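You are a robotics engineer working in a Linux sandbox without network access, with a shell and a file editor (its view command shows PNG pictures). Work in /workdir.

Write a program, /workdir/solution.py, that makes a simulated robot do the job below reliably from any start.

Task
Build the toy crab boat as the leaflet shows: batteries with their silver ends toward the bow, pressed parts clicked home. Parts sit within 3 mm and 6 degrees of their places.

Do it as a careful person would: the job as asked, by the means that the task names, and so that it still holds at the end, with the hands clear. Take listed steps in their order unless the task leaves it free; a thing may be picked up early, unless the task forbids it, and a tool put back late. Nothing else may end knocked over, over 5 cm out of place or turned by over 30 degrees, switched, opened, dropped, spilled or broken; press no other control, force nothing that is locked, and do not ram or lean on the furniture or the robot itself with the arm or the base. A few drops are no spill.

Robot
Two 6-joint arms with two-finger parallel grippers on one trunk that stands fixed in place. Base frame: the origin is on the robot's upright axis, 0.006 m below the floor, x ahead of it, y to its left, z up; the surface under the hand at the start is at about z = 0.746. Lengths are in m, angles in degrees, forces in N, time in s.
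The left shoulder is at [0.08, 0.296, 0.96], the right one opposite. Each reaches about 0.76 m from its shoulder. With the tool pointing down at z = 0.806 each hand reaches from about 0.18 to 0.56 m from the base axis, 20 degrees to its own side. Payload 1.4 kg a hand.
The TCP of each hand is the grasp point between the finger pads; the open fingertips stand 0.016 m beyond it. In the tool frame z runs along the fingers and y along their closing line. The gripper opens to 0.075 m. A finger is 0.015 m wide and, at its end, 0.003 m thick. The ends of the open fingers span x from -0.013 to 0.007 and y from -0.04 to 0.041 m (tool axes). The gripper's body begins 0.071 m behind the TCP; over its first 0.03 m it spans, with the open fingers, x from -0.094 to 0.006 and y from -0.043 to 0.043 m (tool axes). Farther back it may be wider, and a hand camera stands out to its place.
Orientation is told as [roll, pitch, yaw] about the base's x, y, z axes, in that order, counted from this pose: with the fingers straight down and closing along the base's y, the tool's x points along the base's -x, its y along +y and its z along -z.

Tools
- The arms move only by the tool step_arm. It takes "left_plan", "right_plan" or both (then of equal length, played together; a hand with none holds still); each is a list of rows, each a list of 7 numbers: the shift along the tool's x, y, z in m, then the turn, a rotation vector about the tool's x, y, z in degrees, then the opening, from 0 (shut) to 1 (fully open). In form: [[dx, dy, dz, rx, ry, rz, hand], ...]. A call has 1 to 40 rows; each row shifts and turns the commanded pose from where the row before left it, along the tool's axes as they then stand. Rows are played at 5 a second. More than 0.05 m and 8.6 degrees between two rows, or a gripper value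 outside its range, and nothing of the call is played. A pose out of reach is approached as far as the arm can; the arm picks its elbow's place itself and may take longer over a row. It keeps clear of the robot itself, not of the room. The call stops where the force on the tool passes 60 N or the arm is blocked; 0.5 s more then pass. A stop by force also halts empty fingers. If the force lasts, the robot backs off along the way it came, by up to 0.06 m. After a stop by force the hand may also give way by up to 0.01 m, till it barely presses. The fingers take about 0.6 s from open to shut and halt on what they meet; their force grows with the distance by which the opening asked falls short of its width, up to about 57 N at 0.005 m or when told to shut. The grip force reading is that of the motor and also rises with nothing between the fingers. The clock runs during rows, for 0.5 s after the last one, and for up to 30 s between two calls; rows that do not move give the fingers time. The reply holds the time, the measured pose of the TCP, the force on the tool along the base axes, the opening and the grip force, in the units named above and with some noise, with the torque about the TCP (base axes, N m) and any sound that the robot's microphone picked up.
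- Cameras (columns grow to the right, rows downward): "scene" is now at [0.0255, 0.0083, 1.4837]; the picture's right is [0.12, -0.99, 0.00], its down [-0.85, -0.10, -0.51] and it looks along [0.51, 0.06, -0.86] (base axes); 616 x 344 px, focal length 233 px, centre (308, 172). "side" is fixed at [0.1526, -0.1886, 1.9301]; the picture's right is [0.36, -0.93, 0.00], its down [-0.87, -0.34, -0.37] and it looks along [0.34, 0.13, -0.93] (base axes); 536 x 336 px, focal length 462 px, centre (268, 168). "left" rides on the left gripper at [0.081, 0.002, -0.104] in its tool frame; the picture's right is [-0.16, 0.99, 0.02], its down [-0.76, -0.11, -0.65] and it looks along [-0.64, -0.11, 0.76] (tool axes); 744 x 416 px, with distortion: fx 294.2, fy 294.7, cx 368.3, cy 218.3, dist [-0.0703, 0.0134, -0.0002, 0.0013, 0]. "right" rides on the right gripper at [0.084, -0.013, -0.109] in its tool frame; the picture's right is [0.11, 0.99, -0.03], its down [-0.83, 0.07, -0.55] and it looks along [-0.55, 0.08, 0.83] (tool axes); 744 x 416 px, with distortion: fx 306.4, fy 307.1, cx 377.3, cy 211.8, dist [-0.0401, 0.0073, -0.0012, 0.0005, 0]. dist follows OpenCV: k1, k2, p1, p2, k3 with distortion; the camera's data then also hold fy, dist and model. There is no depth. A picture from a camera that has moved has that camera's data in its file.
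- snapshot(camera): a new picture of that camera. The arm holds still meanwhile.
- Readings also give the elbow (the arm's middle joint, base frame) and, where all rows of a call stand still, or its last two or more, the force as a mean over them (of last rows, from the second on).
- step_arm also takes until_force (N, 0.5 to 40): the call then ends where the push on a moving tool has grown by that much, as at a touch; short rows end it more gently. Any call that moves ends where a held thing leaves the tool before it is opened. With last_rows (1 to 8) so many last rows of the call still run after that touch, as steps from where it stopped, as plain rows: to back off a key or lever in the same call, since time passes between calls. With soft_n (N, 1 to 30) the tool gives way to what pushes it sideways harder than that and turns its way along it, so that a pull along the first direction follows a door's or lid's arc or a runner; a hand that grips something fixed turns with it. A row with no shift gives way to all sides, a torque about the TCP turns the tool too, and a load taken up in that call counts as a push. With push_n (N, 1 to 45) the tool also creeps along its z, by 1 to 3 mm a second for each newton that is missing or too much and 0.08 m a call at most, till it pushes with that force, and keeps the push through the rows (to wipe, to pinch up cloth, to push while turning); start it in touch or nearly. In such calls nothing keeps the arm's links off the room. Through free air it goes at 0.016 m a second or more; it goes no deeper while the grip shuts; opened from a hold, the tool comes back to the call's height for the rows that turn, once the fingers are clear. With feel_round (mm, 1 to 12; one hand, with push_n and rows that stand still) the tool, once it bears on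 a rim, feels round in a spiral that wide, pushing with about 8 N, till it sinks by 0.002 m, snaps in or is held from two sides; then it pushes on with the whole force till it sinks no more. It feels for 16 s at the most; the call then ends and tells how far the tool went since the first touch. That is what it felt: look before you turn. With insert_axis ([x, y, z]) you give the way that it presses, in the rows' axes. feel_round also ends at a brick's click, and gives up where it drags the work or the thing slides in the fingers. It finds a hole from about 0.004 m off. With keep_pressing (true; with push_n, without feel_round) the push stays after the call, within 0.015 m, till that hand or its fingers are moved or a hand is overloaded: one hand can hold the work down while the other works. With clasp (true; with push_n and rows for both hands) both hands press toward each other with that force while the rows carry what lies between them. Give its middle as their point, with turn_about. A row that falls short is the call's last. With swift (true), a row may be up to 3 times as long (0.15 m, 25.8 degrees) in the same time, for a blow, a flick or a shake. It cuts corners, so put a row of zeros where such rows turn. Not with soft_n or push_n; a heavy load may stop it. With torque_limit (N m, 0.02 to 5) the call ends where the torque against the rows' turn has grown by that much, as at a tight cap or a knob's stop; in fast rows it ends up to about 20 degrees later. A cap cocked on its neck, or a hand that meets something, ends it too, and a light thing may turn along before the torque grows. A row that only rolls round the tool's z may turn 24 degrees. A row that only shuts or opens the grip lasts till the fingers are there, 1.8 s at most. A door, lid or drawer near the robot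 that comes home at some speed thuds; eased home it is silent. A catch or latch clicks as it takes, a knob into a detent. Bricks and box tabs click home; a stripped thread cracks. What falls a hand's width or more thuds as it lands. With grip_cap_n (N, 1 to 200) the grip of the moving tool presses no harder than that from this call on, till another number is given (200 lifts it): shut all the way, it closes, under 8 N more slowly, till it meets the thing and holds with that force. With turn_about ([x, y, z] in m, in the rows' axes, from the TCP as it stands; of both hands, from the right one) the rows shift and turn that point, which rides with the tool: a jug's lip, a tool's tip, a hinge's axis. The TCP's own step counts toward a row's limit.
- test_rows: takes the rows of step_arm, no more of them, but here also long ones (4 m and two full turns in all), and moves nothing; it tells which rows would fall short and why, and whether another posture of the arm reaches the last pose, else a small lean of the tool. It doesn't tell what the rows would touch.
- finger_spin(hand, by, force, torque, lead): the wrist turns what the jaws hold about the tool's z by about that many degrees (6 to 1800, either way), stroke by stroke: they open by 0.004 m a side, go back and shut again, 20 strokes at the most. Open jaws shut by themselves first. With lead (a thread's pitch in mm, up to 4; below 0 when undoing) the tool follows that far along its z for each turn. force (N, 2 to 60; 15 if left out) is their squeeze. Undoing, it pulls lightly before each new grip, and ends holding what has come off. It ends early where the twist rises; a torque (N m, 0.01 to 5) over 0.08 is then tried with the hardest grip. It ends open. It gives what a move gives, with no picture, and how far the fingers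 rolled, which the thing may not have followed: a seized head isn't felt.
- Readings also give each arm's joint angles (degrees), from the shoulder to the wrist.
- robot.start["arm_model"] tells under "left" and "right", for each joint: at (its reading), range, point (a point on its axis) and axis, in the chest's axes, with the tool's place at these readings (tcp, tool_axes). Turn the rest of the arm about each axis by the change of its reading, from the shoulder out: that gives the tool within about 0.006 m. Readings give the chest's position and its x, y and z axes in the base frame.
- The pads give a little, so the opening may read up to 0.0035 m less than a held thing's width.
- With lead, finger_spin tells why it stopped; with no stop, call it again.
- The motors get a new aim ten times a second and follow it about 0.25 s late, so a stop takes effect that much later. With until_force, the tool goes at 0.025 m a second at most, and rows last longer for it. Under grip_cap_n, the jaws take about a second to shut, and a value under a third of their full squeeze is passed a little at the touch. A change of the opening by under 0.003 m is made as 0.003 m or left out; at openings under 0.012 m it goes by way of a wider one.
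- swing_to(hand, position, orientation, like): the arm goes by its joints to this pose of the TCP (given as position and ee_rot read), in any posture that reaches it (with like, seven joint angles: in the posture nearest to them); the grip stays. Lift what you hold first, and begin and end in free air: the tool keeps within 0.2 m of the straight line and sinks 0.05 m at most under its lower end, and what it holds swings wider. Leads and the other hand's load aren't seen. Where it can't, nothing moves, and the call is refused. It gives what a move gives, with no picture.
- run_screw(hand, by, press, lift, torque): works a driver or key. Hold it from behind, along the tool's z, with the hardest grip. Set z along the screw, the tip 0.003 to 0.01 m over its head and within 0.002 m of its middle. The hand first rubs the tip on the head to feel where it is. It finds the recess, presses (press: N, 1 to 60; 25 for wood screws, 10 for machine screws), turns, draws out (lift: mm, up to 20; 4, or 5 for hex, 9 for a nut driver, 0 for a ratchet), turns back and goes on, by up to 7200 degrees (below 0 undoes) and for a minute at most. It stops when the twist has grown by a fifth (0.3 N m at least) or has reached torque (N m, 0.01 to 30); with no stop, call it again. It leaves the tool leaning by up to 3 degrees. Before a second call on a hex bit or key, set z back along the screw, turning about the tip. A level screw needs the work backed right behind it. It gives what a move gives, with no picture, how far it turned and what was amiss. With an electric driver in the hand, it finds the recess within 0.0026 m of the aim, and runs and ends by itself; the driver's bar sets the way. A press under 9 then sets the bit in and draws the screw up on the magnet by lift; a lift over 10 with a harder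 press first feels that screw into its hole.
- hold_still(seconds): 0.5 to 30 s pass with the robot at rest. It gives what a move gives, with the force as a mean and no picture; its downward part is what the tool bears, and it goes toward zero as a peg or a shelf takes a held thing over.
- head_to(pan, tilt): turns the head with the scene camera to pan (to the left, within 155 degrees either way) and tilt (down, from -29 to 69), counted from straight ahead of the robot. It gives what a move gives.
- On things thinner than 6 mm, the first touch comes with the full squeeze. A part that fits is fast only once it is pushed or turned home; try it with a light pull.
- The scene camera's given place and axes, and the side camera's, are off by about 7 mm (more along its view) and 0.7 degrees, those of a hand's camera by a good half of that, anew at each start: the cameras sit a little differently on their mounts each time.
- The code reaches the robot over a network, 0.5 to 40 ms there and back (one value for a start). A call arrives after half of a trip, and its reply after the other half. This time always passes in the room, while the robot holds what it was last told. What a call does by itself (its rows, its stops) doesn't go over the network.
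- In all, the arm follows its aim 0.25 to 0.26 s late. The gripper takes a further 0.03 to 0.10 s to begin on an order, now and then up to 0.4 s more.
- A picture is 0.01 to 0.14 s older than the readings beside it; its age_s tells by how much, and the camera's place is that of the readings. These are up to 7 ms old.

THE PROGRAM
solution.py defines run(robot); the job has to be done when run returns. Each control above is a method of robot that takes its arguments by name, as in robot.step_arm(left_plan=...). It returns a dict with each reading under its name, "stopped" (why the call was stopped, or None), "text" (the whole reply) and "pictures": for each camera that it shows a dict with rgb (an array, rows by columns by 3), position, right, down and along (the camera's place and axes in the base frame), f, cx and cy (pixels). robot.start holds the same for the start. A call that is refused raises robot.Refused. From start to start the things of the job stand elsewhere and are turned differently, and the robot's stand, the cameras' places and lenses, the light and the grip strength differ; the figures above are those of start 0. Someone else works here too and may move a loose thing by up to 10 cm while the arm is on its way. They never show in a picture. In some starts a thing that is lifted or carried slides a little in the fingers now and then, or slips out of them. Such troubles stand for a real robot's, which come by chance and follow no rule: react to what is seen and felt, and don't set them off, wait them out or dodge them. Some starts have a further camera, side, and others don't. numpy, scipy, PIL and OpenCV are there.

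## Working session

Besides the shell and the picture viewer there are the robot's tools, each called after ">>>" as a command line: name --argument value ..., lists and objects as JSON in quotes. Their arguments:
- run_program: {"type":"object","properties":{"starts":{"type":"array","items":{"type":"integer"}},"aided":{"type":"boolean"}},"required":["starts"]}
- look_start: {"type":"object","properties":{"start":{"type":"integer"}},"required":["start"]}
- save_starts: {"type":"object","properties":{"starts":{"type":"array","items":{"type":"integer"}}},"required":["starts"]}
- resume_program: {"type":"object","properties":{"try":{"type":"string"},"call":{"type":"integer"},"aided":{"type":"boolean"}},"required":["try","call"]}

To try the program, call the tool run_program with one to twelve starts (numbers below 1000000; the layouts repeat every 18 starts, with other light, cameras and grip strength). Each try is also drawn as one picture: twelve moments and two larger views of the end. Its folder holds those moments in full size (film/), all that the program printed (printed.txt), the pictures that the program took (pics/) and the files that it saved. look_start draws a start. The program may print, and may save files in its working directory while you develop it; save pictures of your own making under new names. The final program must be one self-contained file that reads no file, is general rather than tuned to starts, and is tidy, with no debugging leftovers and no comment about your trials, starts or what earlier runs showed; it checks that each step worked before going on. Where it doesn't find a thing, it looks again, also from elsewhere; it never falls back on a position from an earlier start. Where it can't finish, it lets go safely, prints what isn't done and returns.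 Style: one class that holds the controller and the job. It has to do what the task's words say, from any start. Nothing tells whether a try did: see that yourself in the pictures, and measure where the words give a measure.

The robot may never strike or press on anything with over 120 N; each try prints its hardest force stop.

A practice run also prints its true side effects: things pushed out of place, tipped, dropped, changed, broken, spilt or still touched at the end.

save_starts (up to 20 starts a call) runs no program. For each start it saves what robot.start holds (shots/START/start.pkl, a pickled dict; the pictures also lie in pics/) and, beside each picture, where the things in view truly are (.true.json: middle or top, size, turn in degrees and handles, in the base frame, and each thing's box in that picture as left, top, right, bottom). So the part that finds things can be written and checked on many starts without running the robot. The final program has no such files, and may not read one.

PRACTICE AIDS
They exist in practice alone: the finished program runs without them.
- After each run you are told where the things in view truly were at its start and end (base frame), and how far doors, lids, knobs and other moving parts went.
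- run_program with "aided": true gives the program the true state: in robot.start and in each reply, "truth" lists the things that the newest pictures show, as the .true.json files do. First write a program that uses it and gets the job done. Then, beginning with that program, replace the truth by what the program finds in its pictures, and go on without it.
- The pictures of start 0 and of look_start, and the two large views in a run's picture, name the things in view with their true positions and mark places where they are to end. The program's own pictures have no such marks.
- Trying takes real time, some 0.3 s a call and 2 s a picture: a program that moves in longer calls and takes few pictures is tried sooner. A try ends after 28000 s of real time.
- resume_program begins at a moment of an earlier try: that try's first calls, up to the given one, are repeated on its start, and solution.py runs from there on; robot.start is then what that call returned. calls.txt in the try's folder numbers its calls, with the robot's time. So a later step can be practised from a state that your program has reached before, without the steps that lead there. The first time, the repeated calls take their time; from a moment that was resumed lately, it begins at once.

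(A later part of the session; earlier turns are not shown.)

```bash
cd /workdir && cat src/64_handle.py
```

```text
    # ------------------------------------------------------------ taking and leaving parts

    def set_fingers(self, arm, opening, **options):
        arm.asked = opening
        self.play(arm, [arm.aim] * 4, **options)

    def holding(self, arm):
        """Whether the hand still has its part; keeps the part's pose up to date."""
        part = arm.held
        if part:
            part.pose = self.tool(arm) @ arm.grasp
            if arm.opening < min(arm.width - 4, 2.5):
                lowest = carry(part.pose, part.mesh.corners)[:, 2].min()
                part.pose = shift(z=ground_under(part.pose[None, :3, 3], self.others(part))[0][0] - lowest) @ part.pose
                part.sure, arm.held = False, None
        return bool(arm.held)

    def let_go(self, arm):
        """Opens the hand a little, then as wide as leaves it most room, and draws it back along its fingers."""
        self.holding(arm)
        arm.held = None
        way, obstacles = self.tool(arm) @ WAY_BACK, self.obstacles(arm)
        openings = np.clip(arm.width + np.array([24, 18, 12, 8, 5]), arm.opening + 5, FULL_OPENING)
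        rooms = [ball_room(obstacles, way, hand_balls(arm, opening), 10, False).min() for opening in openings]
        self.set_fingers(arm, openings[-1])
        self.set_fingers(arm, openings[np.argmax(rooms)])
        self.slide(arm, shift(z=2) @ self.tool(arm) @ shift(z=-BACK_OFF))

    def sight(self, arm, part):
        """Fits a part to a picture of the hand that is about to touch it, unless it is hidden there.

        Gives its pose as that arm reckons it, and how well it fits."""
        view, known = self.look(arm), part.pose
        reckoned = view.pose
        fit = self.refit(part, [view], upright_spread(known, 2, 0.7, 0.7, 4))
        if fit.counts[0] < 25:
            part.pose = known
            return known, 1
        return reckoned @ inverse(view.pose) @ part.pose, fit.scores[0]

    def reach(self, arm, tool, loose=1, pace=12):
        """Goes straight to a tool pose, and settles the pads there."""
        if apart(tool, self.tool(arm))[0] > 4:
            self.slide(arm, tool, pace)
        self.settle(arm, tool @ PAD, PAD, np.diag([1, 1, 0.6, 40, 40, 40]) / loose, 5)

    def approach(self, part, move, side):
        """Takes the hand to its place at a part from one side; gives the part's pose in the hand, or None."""
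        arm, start = move.arm, part.pose
        self.park(self.other(arm))
        arm.asked = move.opening
        if not self.travel(arm, solve_arm(arm.root, pose(at=BACK_OFF * side) @ start @ move.grip)):
            return None
        reckoned, score = self.sight(arm, part)
        far, turned = apart(part.pose @ move.grip, start @ move.grip)
        if score < 0.27 or far > 8 or turned > 12:
            part.pose, part.sure = start, False
            return None
        for back, loose in ((16, 2.5 if move.opening else 1.2), (0, 1), (0, 1)):
            if not back and reach_doubt(arm.joints) > 1:
                closer, score = self.sight(arm, part)
                reckoned = closer if 0.27 < score < 1 else reckoned
            self.reach(arm, pose(at=back * side) @ reckoned @ move.grip, loose)
        off = ((self.tool(arm) - reckoned @ move.grip) @ PAD)[:3, 3]
        if move.opening and off[:2] @ side[:2] > 1.2:  # the slanting fingers have met the table early
            self.reach(arm, shift(z=np.clip(off[2] + 1.2, 1.2, 3.2)) @ reckoned @ move.grip)
        return inverse(self.tool(arm)) @ reckoned

    def grip(self, part, move):
        """Shuts the fingers on a part as planned; tells whether they have it."""
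        arm, grasp = move.arm, self.approach(part, move, -(part.pose @ move.grip)[:3, 2])
        if grasp is None:
            return False
        for squeeze in (7, 40):
            self.set_fingers(arm, 0, grip_cap_n=squeeze)
        if move.centre is not None:
            line, centre = grasp[:3, :3] @ move.grip[:3, 1], carry(grasp, move.centre)
            grasp = pose(at=centre * (1, 0, 1)) @ nudge([0, 0, 0, *np.cross(line, Y)]) @ pose(at=-centre) @ grasp
        arm.held, arm.grasp, arm.first_grasp, arm.width, arm.match = part, grasp, grasp, move.width, 1
        least, most = (-np.inf, 5) if move.centre is None else (-4.5, 5 if part.kind == "drum" else 2.5)
        if self.holding(arm) and least < arm.opening - move.width < most:
            return True
        part.sure = False
        self.let_go(arm)
        return False

    def pick(self, part, move):
        """Takes a part as planned and lifts it; tells whether the hand has it."""
        if not self.grip(part, move):
            return False
        arm = move.arm
        opening, aside = arm.opening, sidestep(arm, self.tool(arm), obstacles_of(self.others(part)))
        if aside.any():
            self.slide(arm, pose(at=aside + 6 * Z) @ self.tool(arm), 4)
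        self.slide(arm, shift(z=LIFT) @ self.tool(arm))
        if not self.holding(arm):
            self.let_go(arm)
            return False
        if abs(arm.opening - opening) > 0.5:
            self.see_grasp(arm, [self.look(arm)])
            arm.match = 1
        return True

    def see_grasp(self, arm, views, base=None):
        """Sees how the held part lies in the hand, whose own picture is the first; tells whether the part showed.

        A part that has slid between the pads is sought along them."""
        part, tool = arm.held, views[0].pose @ inverse(arm.mount)

        def guesses(doubt, grasps):
            return [(doubt, tool @ grasp, grasp_spread(part.mesh, grasp) / (1 if doubt else 5)) for grasp in grasps]

        likely = guesses(0, [arm.first_grasp]) + guesses(0.05, [arm.grasp])
        if base and arm.match == 1:
            likely += guesses(0.12, arm.grasp @ part.mimics)
        sags = pose(at=np.outer(np.arange(5, min(part.mesh.radius, 45), 5), -unit(tool[2, :3] * (1, 0, 1))))
        slides = PAD @ nudge(self.rng.normal(size=(20, 6)) * (4, 0, 4, 0, 0.2, 0)) @ inverse(PAD)
        slides = np.vstack([sags, pose(at=ASIDES[:, [0, 2, 1]]), slides]) @ arm.grasp
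        enough = np.clip(0.8 * arm.match, 0.2, 0.52 if part.mesh.radius > 20 else 0.3)
        fit = self.best_fit(part, views, likely, base, True, guesses(0.12, slides), enough)
        arm.grasp, arm.match = arm.mount @ inverse(views[0].pose) @ part.pose, fit.score
        arm.first_grasp = arm.grasp if fit.doubt else arm.first_grasp
        return fit.score > 0.15

    def force_lead(self, arm, point, forces):
        """How far the aim has to be ahead of the joints for the hand to lean on a point with each force."""
        levers = np.degrees(jacobian(arm_frames(arm.root, self.posture(arm)), point)[:3]) / 1000
        return np.array(forces) @ levers / STIFFNESS

    def push(self, arm, point, forces, aim=None):
        """Leans on a point that the hand touches with one force after the other, on top of an aim."""
        aims = (arm.joints if aim is None else aim) + self.force_lead(arm, point, forces)
        leads = np.transpose(apart(tool_pose(arm.root, aims), tool_pose(arm.root, arm.joints)))
        allowed = (leads < MOST_LEAD).all(1)
        return self.play(arm, np.clip([arm.aim, *aims[allowed]], JOINT_LOW - 3, JOINT_HIGH + 3))

    def set_down(self, arm, goal):
        """Puts the held part on the table."""
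        part = arm.held
        if self.travel(arm, solve_arm(arm.root, shift(z=LIFT) @ goal @ inverse(arm.grasp))) and self.holding(arm):
            planned = goal @ inverse(arm.grasp)
            self.see_grasp(arm, [self.look(arm)])
            if apart(planned @ arm.grasp, goal)[1] > 8:
                goal = shift(z=-carry(planned @ arm.grasp, part.mesh.corners)[:, 2].min()) @ planned @ arm.grasp
            self.slide(arm, shift(z=5) @ goal @ inverse(arm.grasp))
            self.settle(arm, shift(z=5) @ goal, arm.grasp, np.diag([.2, .2, .4, 50, 50, 10]), 4)
            self.slide(arm, shift(z=-2) @ goal @ inverse(arm.grasp), 4)
            self.push(arm, goal[:3, 3], [0 * Z])
            if self.holding(arm):
                self.let_go(arm)
                part.pose = levelled(part, part.pose)

    def rake(self, part, move):
        """Slides a part over the table with the shut fingers."""
        arm = move.arm
        if self.approach(part, move, Z) is not None:
            start, tip = self.tool(arm), carry(self.tool(arm), FINGERTIP)
            forces = np.outer(np.arange(8) > 0, unit(move.stroke)) - 2.5 * Z
            postures = solve_arm(arm.root, pose(at=np.linspace(0, move.stroke, 8) - 3 * Z) @ start)
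            self.glide(arm, postures + self.force_lead(arm, tip, forces), 3)
            gone = (carry(self.tool(arm), FINGERTIP) - tip) * (1, 1, 0)
            self.slide(arm, shift(z=LIFT) @ self.tool(arm))
            part.pose, part.sure = pose(at=0.7 * gone) @ part.pose, False

    # ------------------------------------------------------------ putting parts in

    def line_up(self, arm, step):
        """Sees the held part and its seat with both cameras; gives the seat as this arm reckons it, or None."""
        views = [self.look(arm), self.look(self.other(arm))]
        reckoned = views[0].pose
        if not self.holding(arm):
            return None
        self.see_boat(views, arm.held)
        seen, seat = self.see_grasp(arm, views, self.named(step.base)), self.seat_of(arm.held, step)
        return reckoned @ inverse(views[0].pose) @ seat if seen and apart(seat, arm.held.pose)[1] < 25 else None

    def shoulder_arc(self, arm, point, rise):
        """The turn of the shoulder that raises a point by so much: its degrees and its pose."""
        frames = arm_frames(arm.root, self.posture(arm))
        degrees = rise / jacobian(frames, point)[2, 1]
        return degrees, frames[1] @ turn(Y, degrees) @ inverse(frames[1])

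    def hover(self, arm, mouth, loose):
        """Settles the held part where the shoulder alone will take it down into its seat's mouth."""
        over = self.shoulder_arc(arm, mouth[:3, 3], 5)[1] @ mouth
        drift = (over - mouth)[:2, 3] / 5
        swing = np.clip(arm.held.mesh.radius * (arm.held.kind != "mast"), 15, 120) / 0.5
        allowed = np.diag([1 / 0.4, 1 / 0.4, 1 / 2.5, max(swing / 3, 30), max(swing / 3, 30), swing]) / loose
        allowed[:2, 2] = -drift * allowed[0, 0]
        return self.settle(arm, over, arm.grasp, allowed)

    def height_over(self, arm, seat):
        return (self.tool(arm) @ arm.grasp - seat)[2, 3]

    def bow(self, arm, point, rise):
        """Raises or lowers a point by the shoulder alone, so that the other joints stay stuck where they are."""
        shoulder, degrees = np.eye(6)[1], self.shoulder_arc(arm, point, rise)[0]
        lead = friction_lead(arm.joints, np.sign(degrees))[1]
        start = self.resting_aim(arm) * (1 - shoulder) + arm.joints * shoulder
        self.play(arm, start + np.outer(lead + degrees * np.array([0, .25, .5, .75, 1, 1]), shoulder))

    def twist_in(self, arm, seat):
        """Lowers the deck and twists it to and fro till it has sunk over both its pegs; tells whether it has."""
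        self.bow(arm, seat[:3, 3], -self.height_over(arm, seat))
        aim, wrist, last = arm.aim, np.eye(6)[5], 0
        for twist in (0, *TWISTS):
            if self.height_over(arm, seat) > 2.5:
                self.push(arm, seat[:3, 3], -2 * Z, aim + np.outer([*np.linspace(last, twist, 4), twist], wrist))
                last = twist
        self.play(arm, [np.where(wrist, arm.joints, aim)])
        return self.height_over(arm, seat) < 3.4

    def rub(self, arm, seat, depth):
        """Leans a part that rests on its seat's rim this way and that, ever harder, till it has sunk to that depth."""
        point, aim, last = seat[:3, 3], arm.aim, 0 * Z
        ways = turn(Z, heading(point - arm.root[:3, 3]))[:3, :2].T
        along, across = -np.sign(ways @ (self.tool(arm) @ arm.grasp - seat)[:3, 3])[:, None] * ways
        for way, beyond in ((along, -0.7), (across, 1.5), (-across, 1.5), (across, -0.3), (along, 0.7), (-along, 0.7)):
            for force in np.outer((1.2, 1.6, 2, 2.5, 3, 3.5), way):
                off = (self.tool(arm) @ arm.grasp - seat)[:3, 3]
                if off[2] > depth and off @ way < beyond and not self.clicks:
                    ramp = np.linspace(last, force, 3 + int(length(force - last)))[1:]
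                    if not self.push(arm, point, [*ramp, force], aim):
                        return
                    last = force
        self.push(arm, point, [last / 2, 0 * Z, 0 * Z], aim)

    def caught(self, arm, step):
        """Whether the held light is seen to be on its peg, on which it hardly sinks before it is pressed."""
        part, views = arm.held, [self.look(arm), self.look(self.other(arm))]
        if not self.holding(arm):
            return False
        self.see_boat(views, part)
        part.pose = views[0].pose @ inverse(arm.mount) @ arm.grasp
        self.refit(part, views, grasp_spread(part.mesh, arm.grasp) / 20, self.named(step.base), True)
        off = (part.pose - self.seat_of(part, step))[:3, 3]
        return length(off[:2]) < (2.2 if off[2] < step.entry * self.scale - 1.2 else 1.3)

    def insert(self, arm, step, seat):
        """Lowers the held part from over its seat; tells whether it went in."""
        if step.kind == "deck":
            return self.twist_in(arm, seat) or self.clicks > 0
        entry, point = step.entry * self.scale, seat[:3, 3]
        self.bow(arm, point, entry - 4 - self.height_over(arm, seat))
        if self.height_over(arm, seat) > entry - 2.5:
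            self.push(arm, point, np.outer([1, 2, 2], -Z), arm.aim)
        if step.kind in SIDE_LIGHTS:
            return self.clicks > 0 or self.caught(arm, step)
        if entry - 2.5 < self.height_over(arm, seat) < entry + 5:
            self.rub(arm, seat, entry - 2.5)
        if step.drop + 2 < self.height_over(arm, seat) < entry - 1.5:
            self.slide(arm, shift(z=step.drop - self.height_over(arm, seat)) @ self.tool(arm), 3)
        if step.drop + 1 < self.height_over(arm, seat) < entry - 1.5 and not len(step.press):
            self.press_home(arm, (3,))
        return self.height_over(arm, seat) < entry - 1.5 or self.clicks > 0

    def press_home(self, arm, forces):
        """Presses down harder and harder, leaning a little the hand's way, till something clicks."""
        frames = arm_frames(arm.root, self.posture(arm))
        point = carry(frames[6], FINGERTIP)
        lean = unit(point - frames[3, :3, 3]) * (1, 1, 0)
        way, aim, last = lean * min(1, 0.18 / length(lean)) - Z, arm.aim, 0
        for force in forces:
            if not self.clicks:
                if not self.push(arm, point, np.outer([*np.linspace(last, force, 4)[1:], force], way), aim):
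                    return
                last = force
        self.push(arm, point, np.outer(np.linspace(last, 0, 5)[1:], way), aim)

    def watch(self, arm, goal, entry, eyes):
        """Takes the other hand's camera to where it sees the held part go to its goal; adds that place to the eyes."""
        part, watcher, tool = arm.held, self.other(arm), goal @ inverse(arm.grasp)
        worker = [arm_bodies(arm_frames(arm.root, solve_arm(arm.root, place)), arm.opening, arm.mount, False)
                  for place in (shift(z=entry) @ tool, tool, tool @ shift(z=-BACK_OFF))]
        points = carry(shift(z=[0, entry + 5]) @ goal, surface_points(part.mesh, 40)[0]).reshape(-1, 3)
        watcher.asked = 0
        obstacles = obstacles_of(sum(worker, self.scene() + [self.trunk]))
        for _ in range(3):
            plan = plan_view(watcher, points, self.others(part) + worker[0], obstacles,
                             [(tool @ arm.mount)[:3, 3]] + eyes[-1:], 130 + 80 * (part.kind in BIG), self.rng)
            if plan.posture is not None and self.travel(watcher, plan.posture):
                eyes.append((self.tool(watcher) @ watcher.mount)[:3, 3])
                return
            self.park(watcher)

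    def thread(self, arm, step, goal):
        """Lines the held part up and lowers it, again and again a little aside, till it goes in.

        Gives how high over its seat it has come to rest, or None."""
        entry, obstacles, eyes, miss = step.entry * self.scale, obstacles_of(self.others(arm.held)), [], 0
        outward = turn(Z, heading(goal[:3, 3] - arm.root[:3, 3]))[:3, 0]
        for attempt, asides in enumerate(PROBES):
            if (attempt % 2 == 0 or miss > 10) and self.holding(arm):
                self.watch(arm, goal, entry, eyes)
            for loose in (2, 1, 1, 1)[attempt > 0:]:
                seat, was = self.line_up(arm, step), self.tool(arm)
                if seat is None or not self.fits_in(arm, shift(z=step.drop + np.array([2, entry])) @ seat, obstacles):
                    return None
                mouth = shift(z=entry - 0.5) @ seat
                if apart(seat, was @ arm.grasp)[1] > 2.5:
                    self.slide(arm, shift(z=9) @ mouth @ inverse(arm.grasp), 4)
                miss = self.hover(arm, mouth, loose)
                far, turned = apart(was, self.tool(arm))
                if np.isinf(miss) or loose == 1 and miss < 2 and far * reach_doubt(arm.joints) < 4 and turned < 3:
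                    break
            for number, aside in enumerate(asides):
                miss = self.hover(arm, pose(at=aside * outward) @ mouth, 1) if number else miss
                if miss > 10 or not self.holding(arm):
                    break
                if self.insert(arm, step, seat):
                    return self.height_over(arm, seat) if self.holding(arm) else None
                self.bow(arm, seat[:3, 3], 6)
                self.swing(arm, np.clip(arm.aim, JOINT_LOW - 2, JOINT_HIGH + 2))
        return None

    def seat(self, part, step, move):
        """Takes the held part to its seat, with the other hand's camera watching, and puts it in."""
        arm, entry, goal = move.arm, step.entry * self.scale, shift(z=-step.drop) @ move.goal
        above = solve_arm(arm.root, shift(z=entry + 25) @ move.goal @ inverse(arm.grasp))
        if not (self.travel(arm, above) and self.holding(arm)):
            return
        self.slide(arm, shift(z=entry + 14) @ goal @ inverse(arm.grasp))
        height, eyes = self.thread(arm, step, goal), [arm, self.other(arm)]
        if height is not None and len(step.press) and not self.clicks:
            self.park(eyes.pop())
            self.press_home(arm, (3, 7, 12, 18) + (26, 34, 42) * (part.kind in BIG))
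            if step.kind in SIDE_LIGHTS and not self.clicks:
                if self.caught(arm, step):
                    self.press_home(arm, (10, 18, 24, 30, 36, 42))
                else:
                    height = None
        if height is None:
            self.slide(arm, shift(z=20) @ self.tool(arm))
            self.park(self.other(arm))
            return
        self.push(arm, goal[:3, 3], [-Z])
        self.let_go(arm)
        self.check_seat(part, step, [self.look(one) for one in eyes], height > step.drop + 0.5)

    def fits_in(self, arm, places, obstacles):
        """Whether the hand reaches, and has room, with its part in all of these places."""
        tools = places @ inverse(arm.grasp)
        return (joint_room(solve_arm(arm.root, tools) - arm.faults[0]).min() > -1
                and ball_room(obstacles, tools, hand_balls(arm, arm.opening), 1).min() > -1)

    def tamp(self, part, step, hard):
        """Presses a part that lies in its seat with the shut fingers, till it clicks."""
        for point in self.scale * step.press:
            if part.clicked or not self.engaged(part, step):
                return
            point = carry(inverse(self.seat_of(part, step)) @ self.goal_of(step), point)
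            obstacles = obstacles_of(self.scene() + [self.trunk])
            move = cheapest(plan_tamp(arm, part, point, obstacles, self.rng) for arm in self.arms.values())
            if move:
                if self.approach(part, move, Z) is not None:
                    self.bow(move.arm, carry(part.pose, point), -5)
                    self.press_home(move.arm, (4, 10, 17, 25) + (33, 40, 47, 54) * hard)
                    self.slide(move.arm, shift(z=BACK_OFF) @ self.tool(move.arm))
                self.check_seat(part, step, [self.look(move.arm)])

    def drive(self, part, step):
        """Grips a light anew on its peg, as upright as can be, and presses it home; a slanting hand gives way."""
        seat, grips = self.seat_of(part, step), Record(**vars(part.grips))
        grips.costs = grips.costs + (angle(grips.tools[:, :3, 2], -Z) / 12) ** 2
        upright, obstacles = Record(twins=AS_IT_IS, axis=Z, grips=grips), obstacles_of(self.others(part) + [self.trunk])
        move = best_move(self.arms.values(), upright, seat, seat @ lookalikes(part, 10), 0, obstacles)
        if move and self.grip(part, move):
            self.press_home(move.arm, (4, 10, 18, 24, 30, 36, 42, 48, 54))
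            self.push(move.arm, seat[:3, 3], [-Z])
            self.let_go(move.arm)
        self.check_seat(part, step, [self.look(move.arm)] if move else ())

    def swivel(self, part, step):
        """Turns a part on its peg: the fingers lead it loosely by a flat, then shut on it; tells whether they did."""
        flat = Record(twins=AS_IT_IS, axis=None, grips=grips_of(part, self.scale, self.arms["left"], FLATS))
        obstacles = obstacles_of(self.others(part) + [self.trunk])
        for share in (1, 0.5):
            goal = part.pose @ turn(Z, share * heading((inverse(part.pose) @ self.seat_of(part, step))[:3, 0]))
            move = best_move(self.arms.values(), flat, part.pose, goal[None], 0, obstacles)
            grasp = self.approach(part, move, -(part.pose @ move.grip)[:3, 2]) if move else None
            if grasp is not None:
                arm, swing = move.arm, turn(Z, heading((inverse(part.pose) @ goal)[:3, 0]))
                tool, arm.width, part.pose = self.tool(arm) @ grasp @ swing @ move.grip, move.width, part.pose @ swing
                self.set_fingers(arm, move.width + 8)
                self.reach(arm, tool, 0.7, 4)
                self.set_fingers(arm, 0, grip_cap_n=10)
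                self.let_go(arm)
                self.check_seat(part, step, [self.look(arm)])
                return True
        return False

    def check_seat(self, part, step, views=(), felt_high=False):
        """Sees how a part lies at its seat; it counts as seated unless another pose fits clearly better."""
        part.clicked = len(step.press) > 0 and self.clicks > 0
        views = views if part.clicked else self.close_views(part, views)
        self.see_boat(views, part)
        seat, swivels = self.seat_of(part, step), part.kind in FLATS
        snug, loose = (upright_spread(seat, *spread) + swivel_spread(part.mesh, 0 * Z, Z, 8 * swivels)
                       for spread in ((0.5, 0.4, 0.5, 1), (2, 3, 6, 6)))
        guesses = [(0, seat, snug)] + [(0.02, seat @ turn(Z, way), snug) for way in SWINGS if swivels]
        if not part.clicked:
            goal = self.goal_of(step)
            guesses += [(0.07, shift(z=rise) @ seat, loose) for rise in (0, step.entry / 2)]
            guesses += [(-0.02 if felt_high else 0.02, place @ inverse(goal) @ seat, 4 * snug)
                        for place in goal @ cocked(part, step.entry)]
        beside = [(0.12, pose(at=aside) @ seat, loose) for aside in ASIDES if not part.clicked]
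        fit = self.best_fit(part, views, guesses, self.named(step.base), False, beside, 0.55)
        part.sure = fit.score > 0.25 or part.clicked
        off = carry(part.pose, part.mesh.middle) - carry(self.seat_of(part, step), part.mesh.middle)
        # A creel's round back doesn't show how it leans, but it lies this low only with its whole base in the frame.
        if part.clicked or part.kind == "creel" and length(off) < 2.5 and off[2] < 1.6:
            part.pose = self.seat_of(part, step)
```

```bash
cd /workdir && cat src/66_job.py && cat build.py && cat dev/sub.py
```

```text
    # ------------------------------------------------------------ choosing moves

    def named(self, kind):
        return next(thing for thing in self.things if thing.kind == kind)

    def goal_of(self, step):
        """Where a step's part sits in the boat."""
        base = self.named(step.base)
        place = base.pose if base.fitted else self.goal_of(next(one for one in STEPS if one.kind == step.base))
        return place @ pose(at=self.scale * step.at)

    def seat_of(self, part, step):
        """Of the poses that look like the goal, the one nearest to the part's."""
        seats = self.goal_of(step) @ lookalikes(part, 1)
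        return seats[apart(seats, part.pose)[1].argmin()]

    def seated(self, part, step):
        middle = pose(at=part.mesh.middle)
        far, turned = apart(part.pose @ middle, self.seat_of(part, step) @ middle)
        return far < 2.2 and turned < 4

    def engaged(self, part, step):
        """Whether a part has begun to go in all round, so that it can be pressed home."""
        off = carry(part.pose, part.mesh.corners) - carry(self.seat_of(part, step), part.mesh.corners)
        near = length(off.mean(0)[:2]) < 5 and length(off).max() < 10
        return near and off[:, 2].max() < step.entry * self.scale - 0.5

    def on_peg(self, part, step):
        goal = self.goal_of(step)
        return part.kind in FLATS and apart(part.pose, goal)[0] < 2.5 and angle(part.pose[:3, 2], goal[:3, 2]) < 4

    def errand(self, part, step):
        """What the planning of a part's way to its seat needs."""
        part.grips = part.grips or grips_of(part, self.scale, self.arms["left"])
        return Record(part=part, goals=shift(z=step.drop) @ self.goal_of(step) @ lookalikes(part, 10),
                      rise=step.entry + 25, obstacles=obstacles_of(self.others(part) + [self.trunk]))

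    def plan_direct(self, errand, start, limit=np.inf):
        return best_move(self.arms.values(), errand.part, start, errand.goals, errand.rise, errand.obstacles, limit)

    def onward_costs(self, errand, stops):
        """About what it costs to go on to the seat from each stop."""
        costs = link_costs(self.arms.values(), errand.part, stops, errand.goals, errand.rise, errand.obstacles)
        return np.minimum(costs, 100 + length(stops[:, :2, 3] - (380, 0)) / 20)

    def plan_stop(self, errand, limit=np.inf):
        """A move to a free place on the table from which the part can go on, if it costs less than limit."""
        arms, part, obstacles = self.arms.values(), errand.part, errand.obstacles
        starts = part.pose @ lookalikes(part, 10)
        lying = angle(starts[:, None, 2, :3], part.rests[:, 2, :3]).min(0).argmin()
        stops = free_stops(part, part.rests[sorted({0, lying})], self.top, obstacles, self.rng, 200)
        toward, onward = link_costs(arms, part, stops, starts, LIFT, obstacles), self.onward_costs(errand, stops)
        if onward.min() < 100 < min((toward + onward).min(), limit):
            onward = np.minimum(onward + 100, 100 + link_costs(arms, part, stops, stops[onward < 100], LIFT))
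        crowd = np.maximum(110 - obstacles[1].query(stops[:, :3, 3] + 90 * Z)[0], 0) / 20
        total, best = toward + onward, None
        for tried, number in enumerate(np.argsort(total + crowd)):
            if tried >= (6 if limit < 100 else 30) or not total[number] < limit:
                break
            first = best_move(arms, part, part.pose, stops[number] @ lookalikes(part, 10), LIFT, obstacles, limit)
            if first:
                second = onward[number] < 100 and self.plan_direct(errand, first.goal, limit - first.cost)
                cost = first.cost + (second.cost if second else max(onward[number], 100))
                if cost < limit:
                    best, limit = first, cost
        return best

    def free_stop(self, errand, arm, start, grip):
        """A free place on the table where an arm can leave a part, lying as at start, that it holds by this grip."""
        part = errand.part
        middle = carry(start, part.mesh.middle)
        rest = shift(-middle[0], -middle[1], -carry(start, part.mesh.corners)[:, 2].min()) @ start
        stops = free_stops(part, rest[None], self.top, errand.obstacles, self.rng, 1500)
        tools = stops @ grip
        cost = posture_cost(arm, np.array([tools, shift(z=LIFT) @ tools, tools @ shift(z=-BACK_OFF)])).max(0)
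        cost[ball_room(errand.obstacles, shift(z=8) @ tools, hand_balls(arm, 60, True), 6) < 2] = np.inf
        kept = np.flatnonzero(np.isfinite(cost))[:150]
        return stops[kept[(cost[kept] + self.onward_costs(errand, stops[kept])).argmin()]] if len(kept) else None

    def plan_fetch(self, errand):
        """A move by a rough grip to a free place on the table."""
        move = cheapest(plan_snatch(arm, errand.part, errand.obstacles, self.rng) for arm in 3 * [*self.arms.values()])
        if not move or move.cost > 24 + 2 * errand.part.moves:
            return None
        move.goal = self.free_stop(errand, move.arm, errand.part.pose, move.grip)
        return None if move.goal is None else move

    # ------------------------------------------------------------ the job

    def advance(self, part, step, may_seat=True):
        """Takes a part to its seat or to a handier place, or rakes it nearer; tells whether there was such a move."""
        errand, start = self.errand(part, step), part.pose
        part.moves += 1
        move = direct = may_seat and self.plan_direct(errand, start)
        if not direct or direct.cost > (30 if part.kind == "mast" else 18):
            move = self.plan_stop(errand, 1.15 * direct.cost if direct else np.inf) or direct or self.plan_fetch(errand)
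        if not move:
            move = cheapest(plan_rake(arm, part, self.top, errand.obstacles, self.rng) for arm in self.arms.values())
            if move:
                self.rake(part, move)
            return bool(move)
        arm, picked = move.arm, self.pick(part, move)
        if picked:
            self.seat(part, step, move) if move is direct else self.set_down(arm, move.goal)
        for _ in range(3):
            if self.holding(arm):
                stop = self.free_stop(errand, arm, start @ move.grip @ arm.grasp, inverse(arm.grasp))
                self.set_down(arm, start if stop is None else stop)
                part.sure = False
        if move.centre is None:
            part.sure = False
        else:
            far, turned = apart(part.grips.tools, (lookalikes(part, 30) @ move.hold)[:, None])
            part.grips.costs += (1 if picked else 2) * ((far < 12) & (turned < 20)).any(0)
        return not arm.held

    def fetch(self, part):
        """Brings a part to a handier place ahead of its turn."""
        step = next(step for step in STEPS if step.kind == part.kind)
        return (part.sure or self.locate(part)) and self.advance(part, step, False) and (part.sure or self.locate(part))

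    def loose_parts(self):
        return [thing for thing in self.scene() if thing.kind in HOLDS and thing.kind not in BIG and not thing.fitted]

    def make_room(self, part):
        """Takes away the nearest loose part that may be in the way of another; tells whether it did."""
        near = sorted(self.loose_parts(), key=lambda thing: apart(thing.pose, part.pose)[0])
        return any(self.fetch(thing) for thing in near if 0 < apart(thing.pose, part.pose)[0] < 130 + part.mesh.radius)

    def gather(self):
        """Fetches the parts that would lie out of reach behind the finished boat."""
        boat = [new_thing(step.kind, self.scale, self.goal_of(step)) for step in STEPS]
        keel = carry(self.named("hull").pose, np.outer(np.linspace(-180, 180, 19), X))
        for _ in range(3):
            for part in sorted(self.loose_parts(), key=lambda thing: -length(thing.pose[:3, 3] - keel[9])):
                shoulder = min((arm.root for arm in self.arms.values()), key=lambda root: apart(root, part.pose)[0])
                line = np.linspace(part.pose[:2, 3], shoulder[:2, 3], 30)[3:]
                if length(line[:, None] - keel[:, :2]).min() < 90:
                    part.grips = part.grips or grips_of(part, self.scale, self.arms["left"])
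                    obstacles = obstacles_of(self.others(part) + boat)
                    if not best_move(self.arms.values(), part, part.pose, part.pose[None], LIFT, obstacles, 24):
                        self.fetch(part)

    def fit_part(self, part, step):
        """Does one step of the leaflet; whatever goes wrong, it looks and goes on from what it sees."""
        self.clicks = nudged = stuck = 0
        light = step.kind in SIDE_LIGHTS
        for _ in range(22):
            if stuck == 3 or any(arm.held for arm in self.arms.values()) or not (part.sure or self.locate(part)):
                break
            if self.seated(part, step) and (self.clicks or not len(step.press)):
                part.fitted = True
                break
            nudged += 1
            if nudged < (9 if light else 4) and len(step.press) and self.engaged(part, step):
                if light and nudged % 2 == 0:
                    self.drive(part, step)
                else:
                    self.tamp(part, step, nudged > 4 or not light)
            elif not (nudged < 6 and self.on_peg(part, step) and self.swivel(part, step)):
                nudged = 0
                if not self.advance(part, step):
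                    if stuck:
                        self.make_room(part)
                    part.sure, stuck = False, stuck + 1
        return part.fitted

    def review(self):
        """Sees that later steps have not turned the parts that swivel; gives those that it can't set right."""
        undone = []
        for step in STEPS:
            if step.kind in FLATS:
                part = self.named(step.kind)
                part.fitted = False
                self.check_seat(part, step)
                undone += [] if self.fit_part(part, step) else [step]
        return undone

    def explore(self):
        """Calibrates the arms and finds the kit; tells whether the hull and the deck were found."""
        for _ in range(3):
            views = self.survey()
            self.find_table(views, self.calibrate(views))
            if self.find_big_things(views):
                self.find_parts(views)
                return True
        return False

    def assemble(self, undone):
        """Does the steps one after the other, and strikes each off the list."""
        for step in list(undone):
            if step.kind == "deck":
                self.gather()
            spare = [thing for thing in self.things if thing.kind == step.kind and not thing.fitted]
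            if not self.fit_part(max(spare, key=lambda thing: thing.sure), step):
                return
            del undone[0]
        undone += self.review()

    def build(self):
        """Does the whole job and leaves the hands clear of it."""
        undone = list(STEPS)
        try:
            if self.explore():
                self.assemble(undone)
        except (ValueError, IndexError, cv2.error) as error:
            print("Stopped, as a measurement failed:", error)
        for arm in self.arms.values():
            if self.holding(arm):
                self.slide(arm, shift(z=-2 * LIFT) @ self.tool(arm), until_force=15)
                self.let_go(arm)
            self.park(arm)
        print("Not fitted: " + ", ".join(step.kind for step in undone) if undone else "The boat is built.")


def run(robot):
    BoatBuilder(robot).build()
import glob,sys
# python3 build.py [dev_main.py] : dev/lib.py always; solution.py = lib (+ dev main)
src='\n\n'.join(open(f).read().rstrip('\n')+'\n' for f in sorted(glob.glob('/workdir/src/*.py'))).replace('\n\n\n    # ---','\n\n    # ---')
open('/workdir/dev/lib.py','w').write(src)
if len(sys.argv)>1:
    extra='' if sys.argv[1]=='final' else '\n\n'+'\n'.join(open(f).read() for f in sys.argv[1:])
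    open('/workdir/solution.py','w').write(src+extra)
def sub(f,*pairs):
    f='/workdir/'+f;s=open(f).read()
    for a,b in zip(pairs[::2],pairs[1::2]):
        if isinstance(a,tuple):
            i=s.index(a[0]);j=s.index(a[1],i+1) if a[1] else len(s);s=s[:i]+b+s[j:]
        else:
            assert a in s,(f,a);s=s.replace(a,b)
    open(f,'w').write(s)
```

```bash
cd /workdir && cat dev/t57.py && cat dev/m_base.py && cat /tmp/t.py; ls /tmp/src_bak* -d; ls runs | tail -20
```

```text
from ck import *
import re
rows=[]
for f in sorted(glob.glob('/workdir/runs/0[45]*/plays.txt')):
    run=f.split('/')[3]
    if run[:3] in('046','047'): continue
    PL=plays(run);kind=None
    for l in open(f[:-9]+'log.txt'):
        m=re.search(r'===== ([a-z ]+)$',l)
        if m: kind=m[1]
        m=re.search(r'pressed (\w+) \[(\d+)\] op (\S+)',l)
        if not m or int(m[2])<7: continue
        n=int(l.split()[0]);ns=[]
        while n not in PL: n-=1
        while n in PL and PL[n][0]=='push': ns.insert(0,n);n-=1
        if len(ns)<2: continue
        h,v=PL[ns[0]][1:];root=arm_root(h)
        def tip(j,a): return carry(tool_pose(root,true_joints(j,0*j,FAULT_MEAN)-FAULT_MEAN[1]*STIFFNESS*((a-j)-(v[6:12]-v[:6]))*float(sys.argv[1])),FINGERTIP)
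        t0=tip(v[:6],v[6:12]);R=turn(Z,heading(t0-root[:3,3]))[:3,:3]
        d=np.array([(tip(PL[k][2][12:18],PL[k][2][18:24])-t0)@R for k in ns[:-1]])
        rows.append((length(d[:,:2]).max(),length(d[:-1,:2]).max() if len(d)>1 else 0,run,ns[0],kind,m[1],m[2],'tamp' if float(m[3])<1 else 'held',d))
print(len(rows))
for t in('held','tamp'):
    R=sorted([r for r in rows if r[7]==t],key=lambda r:-r[0]);print(t,len(R),np.percentile([r[0] for r in R],[50,75,90,95]))
    for r in R[:16]: print(*r[2:7],' '.join('%.0f/%.0f/%.0f'%tuple(x) for x in r[8]))
import pickle,time,os,glob,sys,functools,copy
np.set_printoptions(precision=1,suppress=True,linewidth=200);cv2.setNumThreads(1)
START=int(os.getcwd().split('start')[-1].split('_')[0]);T0=time.time();OUT=open('log.txt','w');DEV=Record(n=0,b=None,k=0,depth=0,pics=0,steps=17,truth={})
def P(*x): print('%4d %4.0f %4.0f'%(DEV.n,DEV.b.reply['t'] if DEV.b else 0,time.time()-T0)+' '*DEV.depth,*x,file=OUT,flush=True)
DEV.cap=1e9
class Skip(Exception): pass
class Spy:
    def __init__(s,r): s.r=r;s.start=r.start;s.Refused=r.Refused
    def __getattr__(s,k):
        def f(**kw):
            if DEV.n>DEV.cap and not any(a.held for a in DEV.b.arms.values()) and sys._getframe(3).f_code.co_name=='look_at': raise Skip
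            try: r=getattr(s.r,k)(**kw)
            except s.r.Refused as e: P('REFUSED',k,e);raise
            DEV.n+=1
            if k=='snapshot':
                DEV.pics+=1;DEV.truth=r.get('truth') or []
            else:
                for l in r['text'].split('\n'):
                    if l and not l.startswith(('t:','left_','right_','chest','head pan','stops so far')) and 'joints allow' not in l: P('!',l[:200])
            return r
        return f
def crop(v,at,size,n,lines):
    a=np.array(at)-v.pose[:3,3];d=length(a);a=a/d;r=unit(np.cross(a,Z));W=pose(np.stack([r,np.cross(a,r),a],1),v.pose[:3,3]);f=n*d/size
    y,x=np.mgrid[:n,:n];uv=to_pixels(v,carry(inverse(v.pose)@W,np.stack([(x-n/2)/f,(y-n/2)/f,1+0*x],-1))).astype(np.float32)
    im=(255*(cv2.remap(v.rgb,uv,None,cv2.INTER_CUBIC)/255)**.8).astype(np.uint8)
    for l in lines:
        if l.view is v:
            p=carry(inverse(W)@l.body.pose,l.edges.points)
            for q,w in zip(p[:,:2]/p[:,2:]*f+n/2,l.fit):
                if abs(q).max()<3000: cv2.circle(im,(int(q[0]*16),int(q[1]*16)),10,(255,0,255) if w<.25 else (0,255,255) if l.body is lines[0].body else (0,255,0),-1,cv2.LINE_AA,4)
    return im
def where(p): return '%s up%s hd%.0f'%(p.pose[:3,3],p.pose[2,:3],heading(p.pose[:3,0])) if p.pose is not None else None
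def mv(p,m): return '%s c%.0f w%.0f%s op%s tilt %.0f>%.0f to%s'%(m.arm.hand,m.cost,m.width,' S'*(m.centre is None),round(m.opening),angle((p.pose@m.grip)[:3,2],-Z),angle((m.goal@m.grip)[:3,2],-Z),m.goal[:3,3])
def hook(name,before=None,after=None):
    if not hasattr(BoatBuilder,name): return
    f=getattr(BoatBuilder,name)
    def g(s,*a,**k):
        c=before and before(s,*a,**k);DEV.depth+=1;r=f(s,*a,**k);DEV.depth-=1
        if after: after(s,r,c,*a,**k)
        return r
    setattr(BoatBuilder,name,g)
def save(s,*a):
    d={k:v for k,v in vars(s).items() if k not in('robot','reply','views','review','loose_parts')};keep=[(a,a.odds) for a in s.arms.values()]
    for a,_ in keep: a.odds=None
    pickle.dump(d,open('ck%d.pkl'%DEV.n,'wb'))
    for a,o in keep: a.odds=o
def slim(v): return Record(**{k:x for k,x in vars(v).items() if k not in('odds','code','grain','arms')})
def refit0(s,part,views,spread,base=None,held=False,**k):
    DEV.k+=1;DEV.lines={}
    os.path.exists('fit%d.pkl'%DEV.n) or pickle.dump(Record(scale=s.scale,things=[(t.kind,t.pose,t is part,t is base,t.fitted) for t in s.scene() if t.kind!='leaflet'],views=[slim(v) for v in views],spread=spread,held=held),open('fit%d.pkl'%DEV.n,'wb'));return part.pose,[v.pose for v in views],base and base.pose
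def refit1(s,r,c,part,views,spread,base=None,held=False,**k):
    m=carry(part.pose,part.mesh.middle*(1,1,.3));P('refit',(100*np.array(r.scores)).astype(int),r.counts.astype(int),'mv',m-carry(c[0],part.mesh.middle*(1,1,.3)),'%.1f'%apart(c[0],part.pose)[1],'c',*[carry(v.pose@inverse(p),m)-m for v,p in zip(views+[base],c[1]+[c[2]])] if base else '')
    os.path.exists('fit%d.jpg'%DEV.n) or cv2.imwrite('fit%d.jpg'%DEV.n,np.hstack([crop(v,m,min(2*part.mesh.radius+40,110 if part.kind!='deck' else 400),330,list(DEV.lines.values())) for v in views])[...,::-1])
hook('refit',refit0,refit1)
DEV.lines={};_ee=edge_errors
def edge_errors(l,b):
    if len(DEV.lines)>20: DEV.lines={}
    DEV.lines[id(l.view),id(l.body)]=l;return _ee(l,b)
PL=open('plays.txt','w')
hook('play',lambda s,a,*x,**k:(a.joints,a.aim,sys._getframe(2).f_code.co_name),lambda s,r,c,a,*x,**k:print(DEV.n,c[2],a.hand,*np.r_[c[0],c[1],a.joints,a.aim,s.reply[a.hand+'_contact_force'],a.opening].round(3),file=PL,flush=True))
def capped(f):
    def g(s,p,st):
        DEV.cap=DEV.n+450
        try: r=f(s,p,st)
        except Skip: r=False
        DEV.cap=1e9;r or P('SKIPPED');return r or st.kind not in('deck','wheelhouse','roof') and not any(a.held for a in s.arms.values())
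    return g
BoatBuilder.fit_part=capped(BoatBuilder.fit_part)
hook('inspect',None,lambda s,r,c,p,pl:p.sure or pickle.dump(([slim(v) for v in r],p.kind,pl),open('insp%d.pkl'%DEV.n,'wb')))
hook('fit_part',lambda s,p,st:(save(s),P('=====',st.kind)),lambda s,r,c,p,st:P('=====',st.kind,bool(r)))
hook('gather',lambda s:(save(s),P('===== gather')),lambda s,r,c:P('===== gather',True))
hook('pick',lambda s,p,m:(save(s),P('pick',p.kind,where(p),mv(p,m))),lambda s,r,c,p,m:P('picked',r,'op %.1f'%m.arm.opening))
hook('rake',lambda s,p,m:(save(s),P('RAKE',p.kind,m.arm.hand,'c%.0f'%m.cost,m.stroke[:2].round(),where(p))))
hook('tamp',lambda s,p,st,h:(save(s),P('tamp')))
hook('drive',lambda s,p,st:(save(s),P('tamp DRIVE')))
hook('grip',None,lambda s,r,c,p,m:sys._getframe(2).f_code.co_name=='drive' and P('grip',r,where(p),mv(p,m)))
hook('swivel',lambda s,p,st:(save(s),P('swivel')),lambda s,r,*a:r or P('noswivel'))
hook('see_boat',lambda s,v,p:s.named('hull').pose,lambda s,r,c,v,p:(apart(c,s.named('hull').pose)[0]>3 or apart(c,s.named('hull').pose)[0]==0) and P('boat',(inverse(c)@s.named('hull').pose)[:3,3]))
hook('watch',lambda s,a,g,e,eyes:len(eyes),lambda s,r,c,a,g,e,eyes:len(eyes)>c or P('NOWATCH'))
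hook('approach',None,lambda s,r,c,p,m,side:r is None and P('noappr'))
hook('fits_in',None,lambda s,r,c,*a:r or P('NOFIT'))
hook('see_grasp',lambda s,a,*x:(a.grasp,DEV.k),lambda s,r,c,a,*x:(not r or DEV.k-c[1]>9 or apart(c[0],a.grasp)[0]>4) and P('slid',r,DEV.k-c[1],np.array(apart(c[0],a.grasp))))
hook('holding',lambda s,a:a.held,lambda s,r,c,a:c and not r and P('LOST'))
hook('settle',lambda s,*a,**k:DEV.n,lambda s,r,c,*a,**k:(r>1.4 or DEV.n-c>5) and P('settle',DEV.n-c,'%.1f'%r))
hook('travel',None,lambda s,r,c,a,g:r or P('NO WAY',a.hand,s.posture(a),g))
hook('locate',None,lambda s,r,c,p:P('locate',r,where(p)))
hook('search',None,lambda s,r,c,p,v,m,re:P('search',re,len(v),r and '%.2f'%r.score))
def mis(s,p,st): return six_of(inverse(s.seat_of(p,st))@p.pose)*[1,1,1,57,57,57]
hook('check_seat',None,lambda s,r,c,p,st,*v:P('misfit',mis(s,p,st),'' if p.sure else 'unsure'))
def off(s,a): return six_of(inverse(DEV.seat)@s.tool(a)@a.grasp)*[1,1,1,57,57,57]
hook('insert',lambda s,a,st,seat:setattr(DEV,'seat',seat),lambda s,r,c,a,st,seat:P('inserted',r,off(s,a),'entry %.1f'%(st.entry*s.scale)))
DEV.z=[]
def rt(s,a,seat,d): return ((s.tool(a)@a.grasp-seat)[:3,3]-(d+2.5)*Z)@turn(Z,heading(seat[:3,3]-a.root[:3,3]))[:3,:3]
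hook('rub',lambda s,a,seat,d:(DEV.n,rt(s,a,seat,d)),lambda s,r,c,a,seat,d:P('rub',DEV.n-c[0],c[1],rt(s,a,seat,d)))
hook('caught',None,lambda s,r,c,a,st:P('caught',r,a.held and (a.held.pose-s.seat_of(a.held,st))[:3,3]))
hook('push',None,lambda s,r,c,a,pt,f,*x:DEV.z.append(round(-np.ravel(f)[-1])))
hook('press_home',lambda s,*a:DEV.z.clear(),lambda s,r,c,a,*x:P('pressed',s.clicks>0,np.array(DEV.z[-2:-1]),'op %.1f'%a.opening))
class U(pickle.Unpickler):
    def find_class(s,m,n): return Record if n=='BoatBuilder' else super().find_class(m,n)
def quick(b):
    R=U(open(glob.glob(f'/workdir/runs/01[234]_start{START}')[0]+'/b.pkl','rb')).load();b.scale,b.top,b.trunk=R.scale,R.top,R.trunk
    b.things=[t if t.kind=='leaflet' else Record(**{**vars(new_thing(t.kind,b.scale,t.pose)),'sure':t.sure}) for t in R.things]
    for h,a in b.arms.items():
        r=R.arms[h];a.root,a.faults,a.mount,a.white=r.root,r.faults,r.mount,r.white;b.swing(a,mirrored(h,PARKED));a.asked=0;a.odds=paint_odds(a.white)
def begin(robot,resume=None):
    if robot.start['t']>0: robot.start['pictures']=pickle.load(open('/workdir/shots/0/start.pkl','rb'))['pictures']
    b=DEV.b=BoatBuilder(Spy(robot))
    if robot.start['t']>0:
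        d,DEV.n,DEV.steps=[l for l in open('/workdir/dev/resume') if '_start%d '%START in l][-1].split();DEV.n=int(DEV.n);vars(b).update(pickle.load(open(f'/workdir/runs/{d}/ck{DEV.n}.pkl','rb')))
        for a in b.arms.values(): a.odds=paint_odds(a.white)
    elif START<18: quick(b)
    else: P('explored',b.explore(),'%.3f'%b.scale,[t.kind for t in b.things if t.kind!='leaflet' and not t.sure])
    b.trunk.mesh=TRUNK_MESH;return b
import sys;sys.path.insert(0,'/workdir/dev');sys.argv=['x']
from dry import *
b=ck('049_start39',70)
for h,a in b.arms.items(): a.joints=a.aim=mirrored(h,PARKED)
for st in STEPS[:14]:
    p=next(t for t in b.things if t.kind==st.kind and not t.fitted);p.pose=b.goal_of(st);p.fitted=True
st=STEPS[14];p=b.named(st.kind);p.pose=shift(z=5.5)@b.goal_of(st);b.errand(p,st);b.w=13;b.drive(p,st);print(b.seated(p,st),[a.joints for a in b.arms.values()],out)
/tmp/src_bak1
/tmp/src_bak10
/tmp/src_bak2
/tmp/src_bak3
/tmp/src_bak4
/tmp/src_bak5
/tmp/src_bak6
/tmp/src_bak7
/tmp/src_bak8
/tmp/src_bak9
051_start50
051_start51
052_start46
052_start47
052_start59
054_start47
054_start67
054_start89
055_start100
055_start101
055_start102
056_start102
056_start39
056_start43
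057_start102
057_start39
057_start43
058_start120
058_start36
058_start89
```

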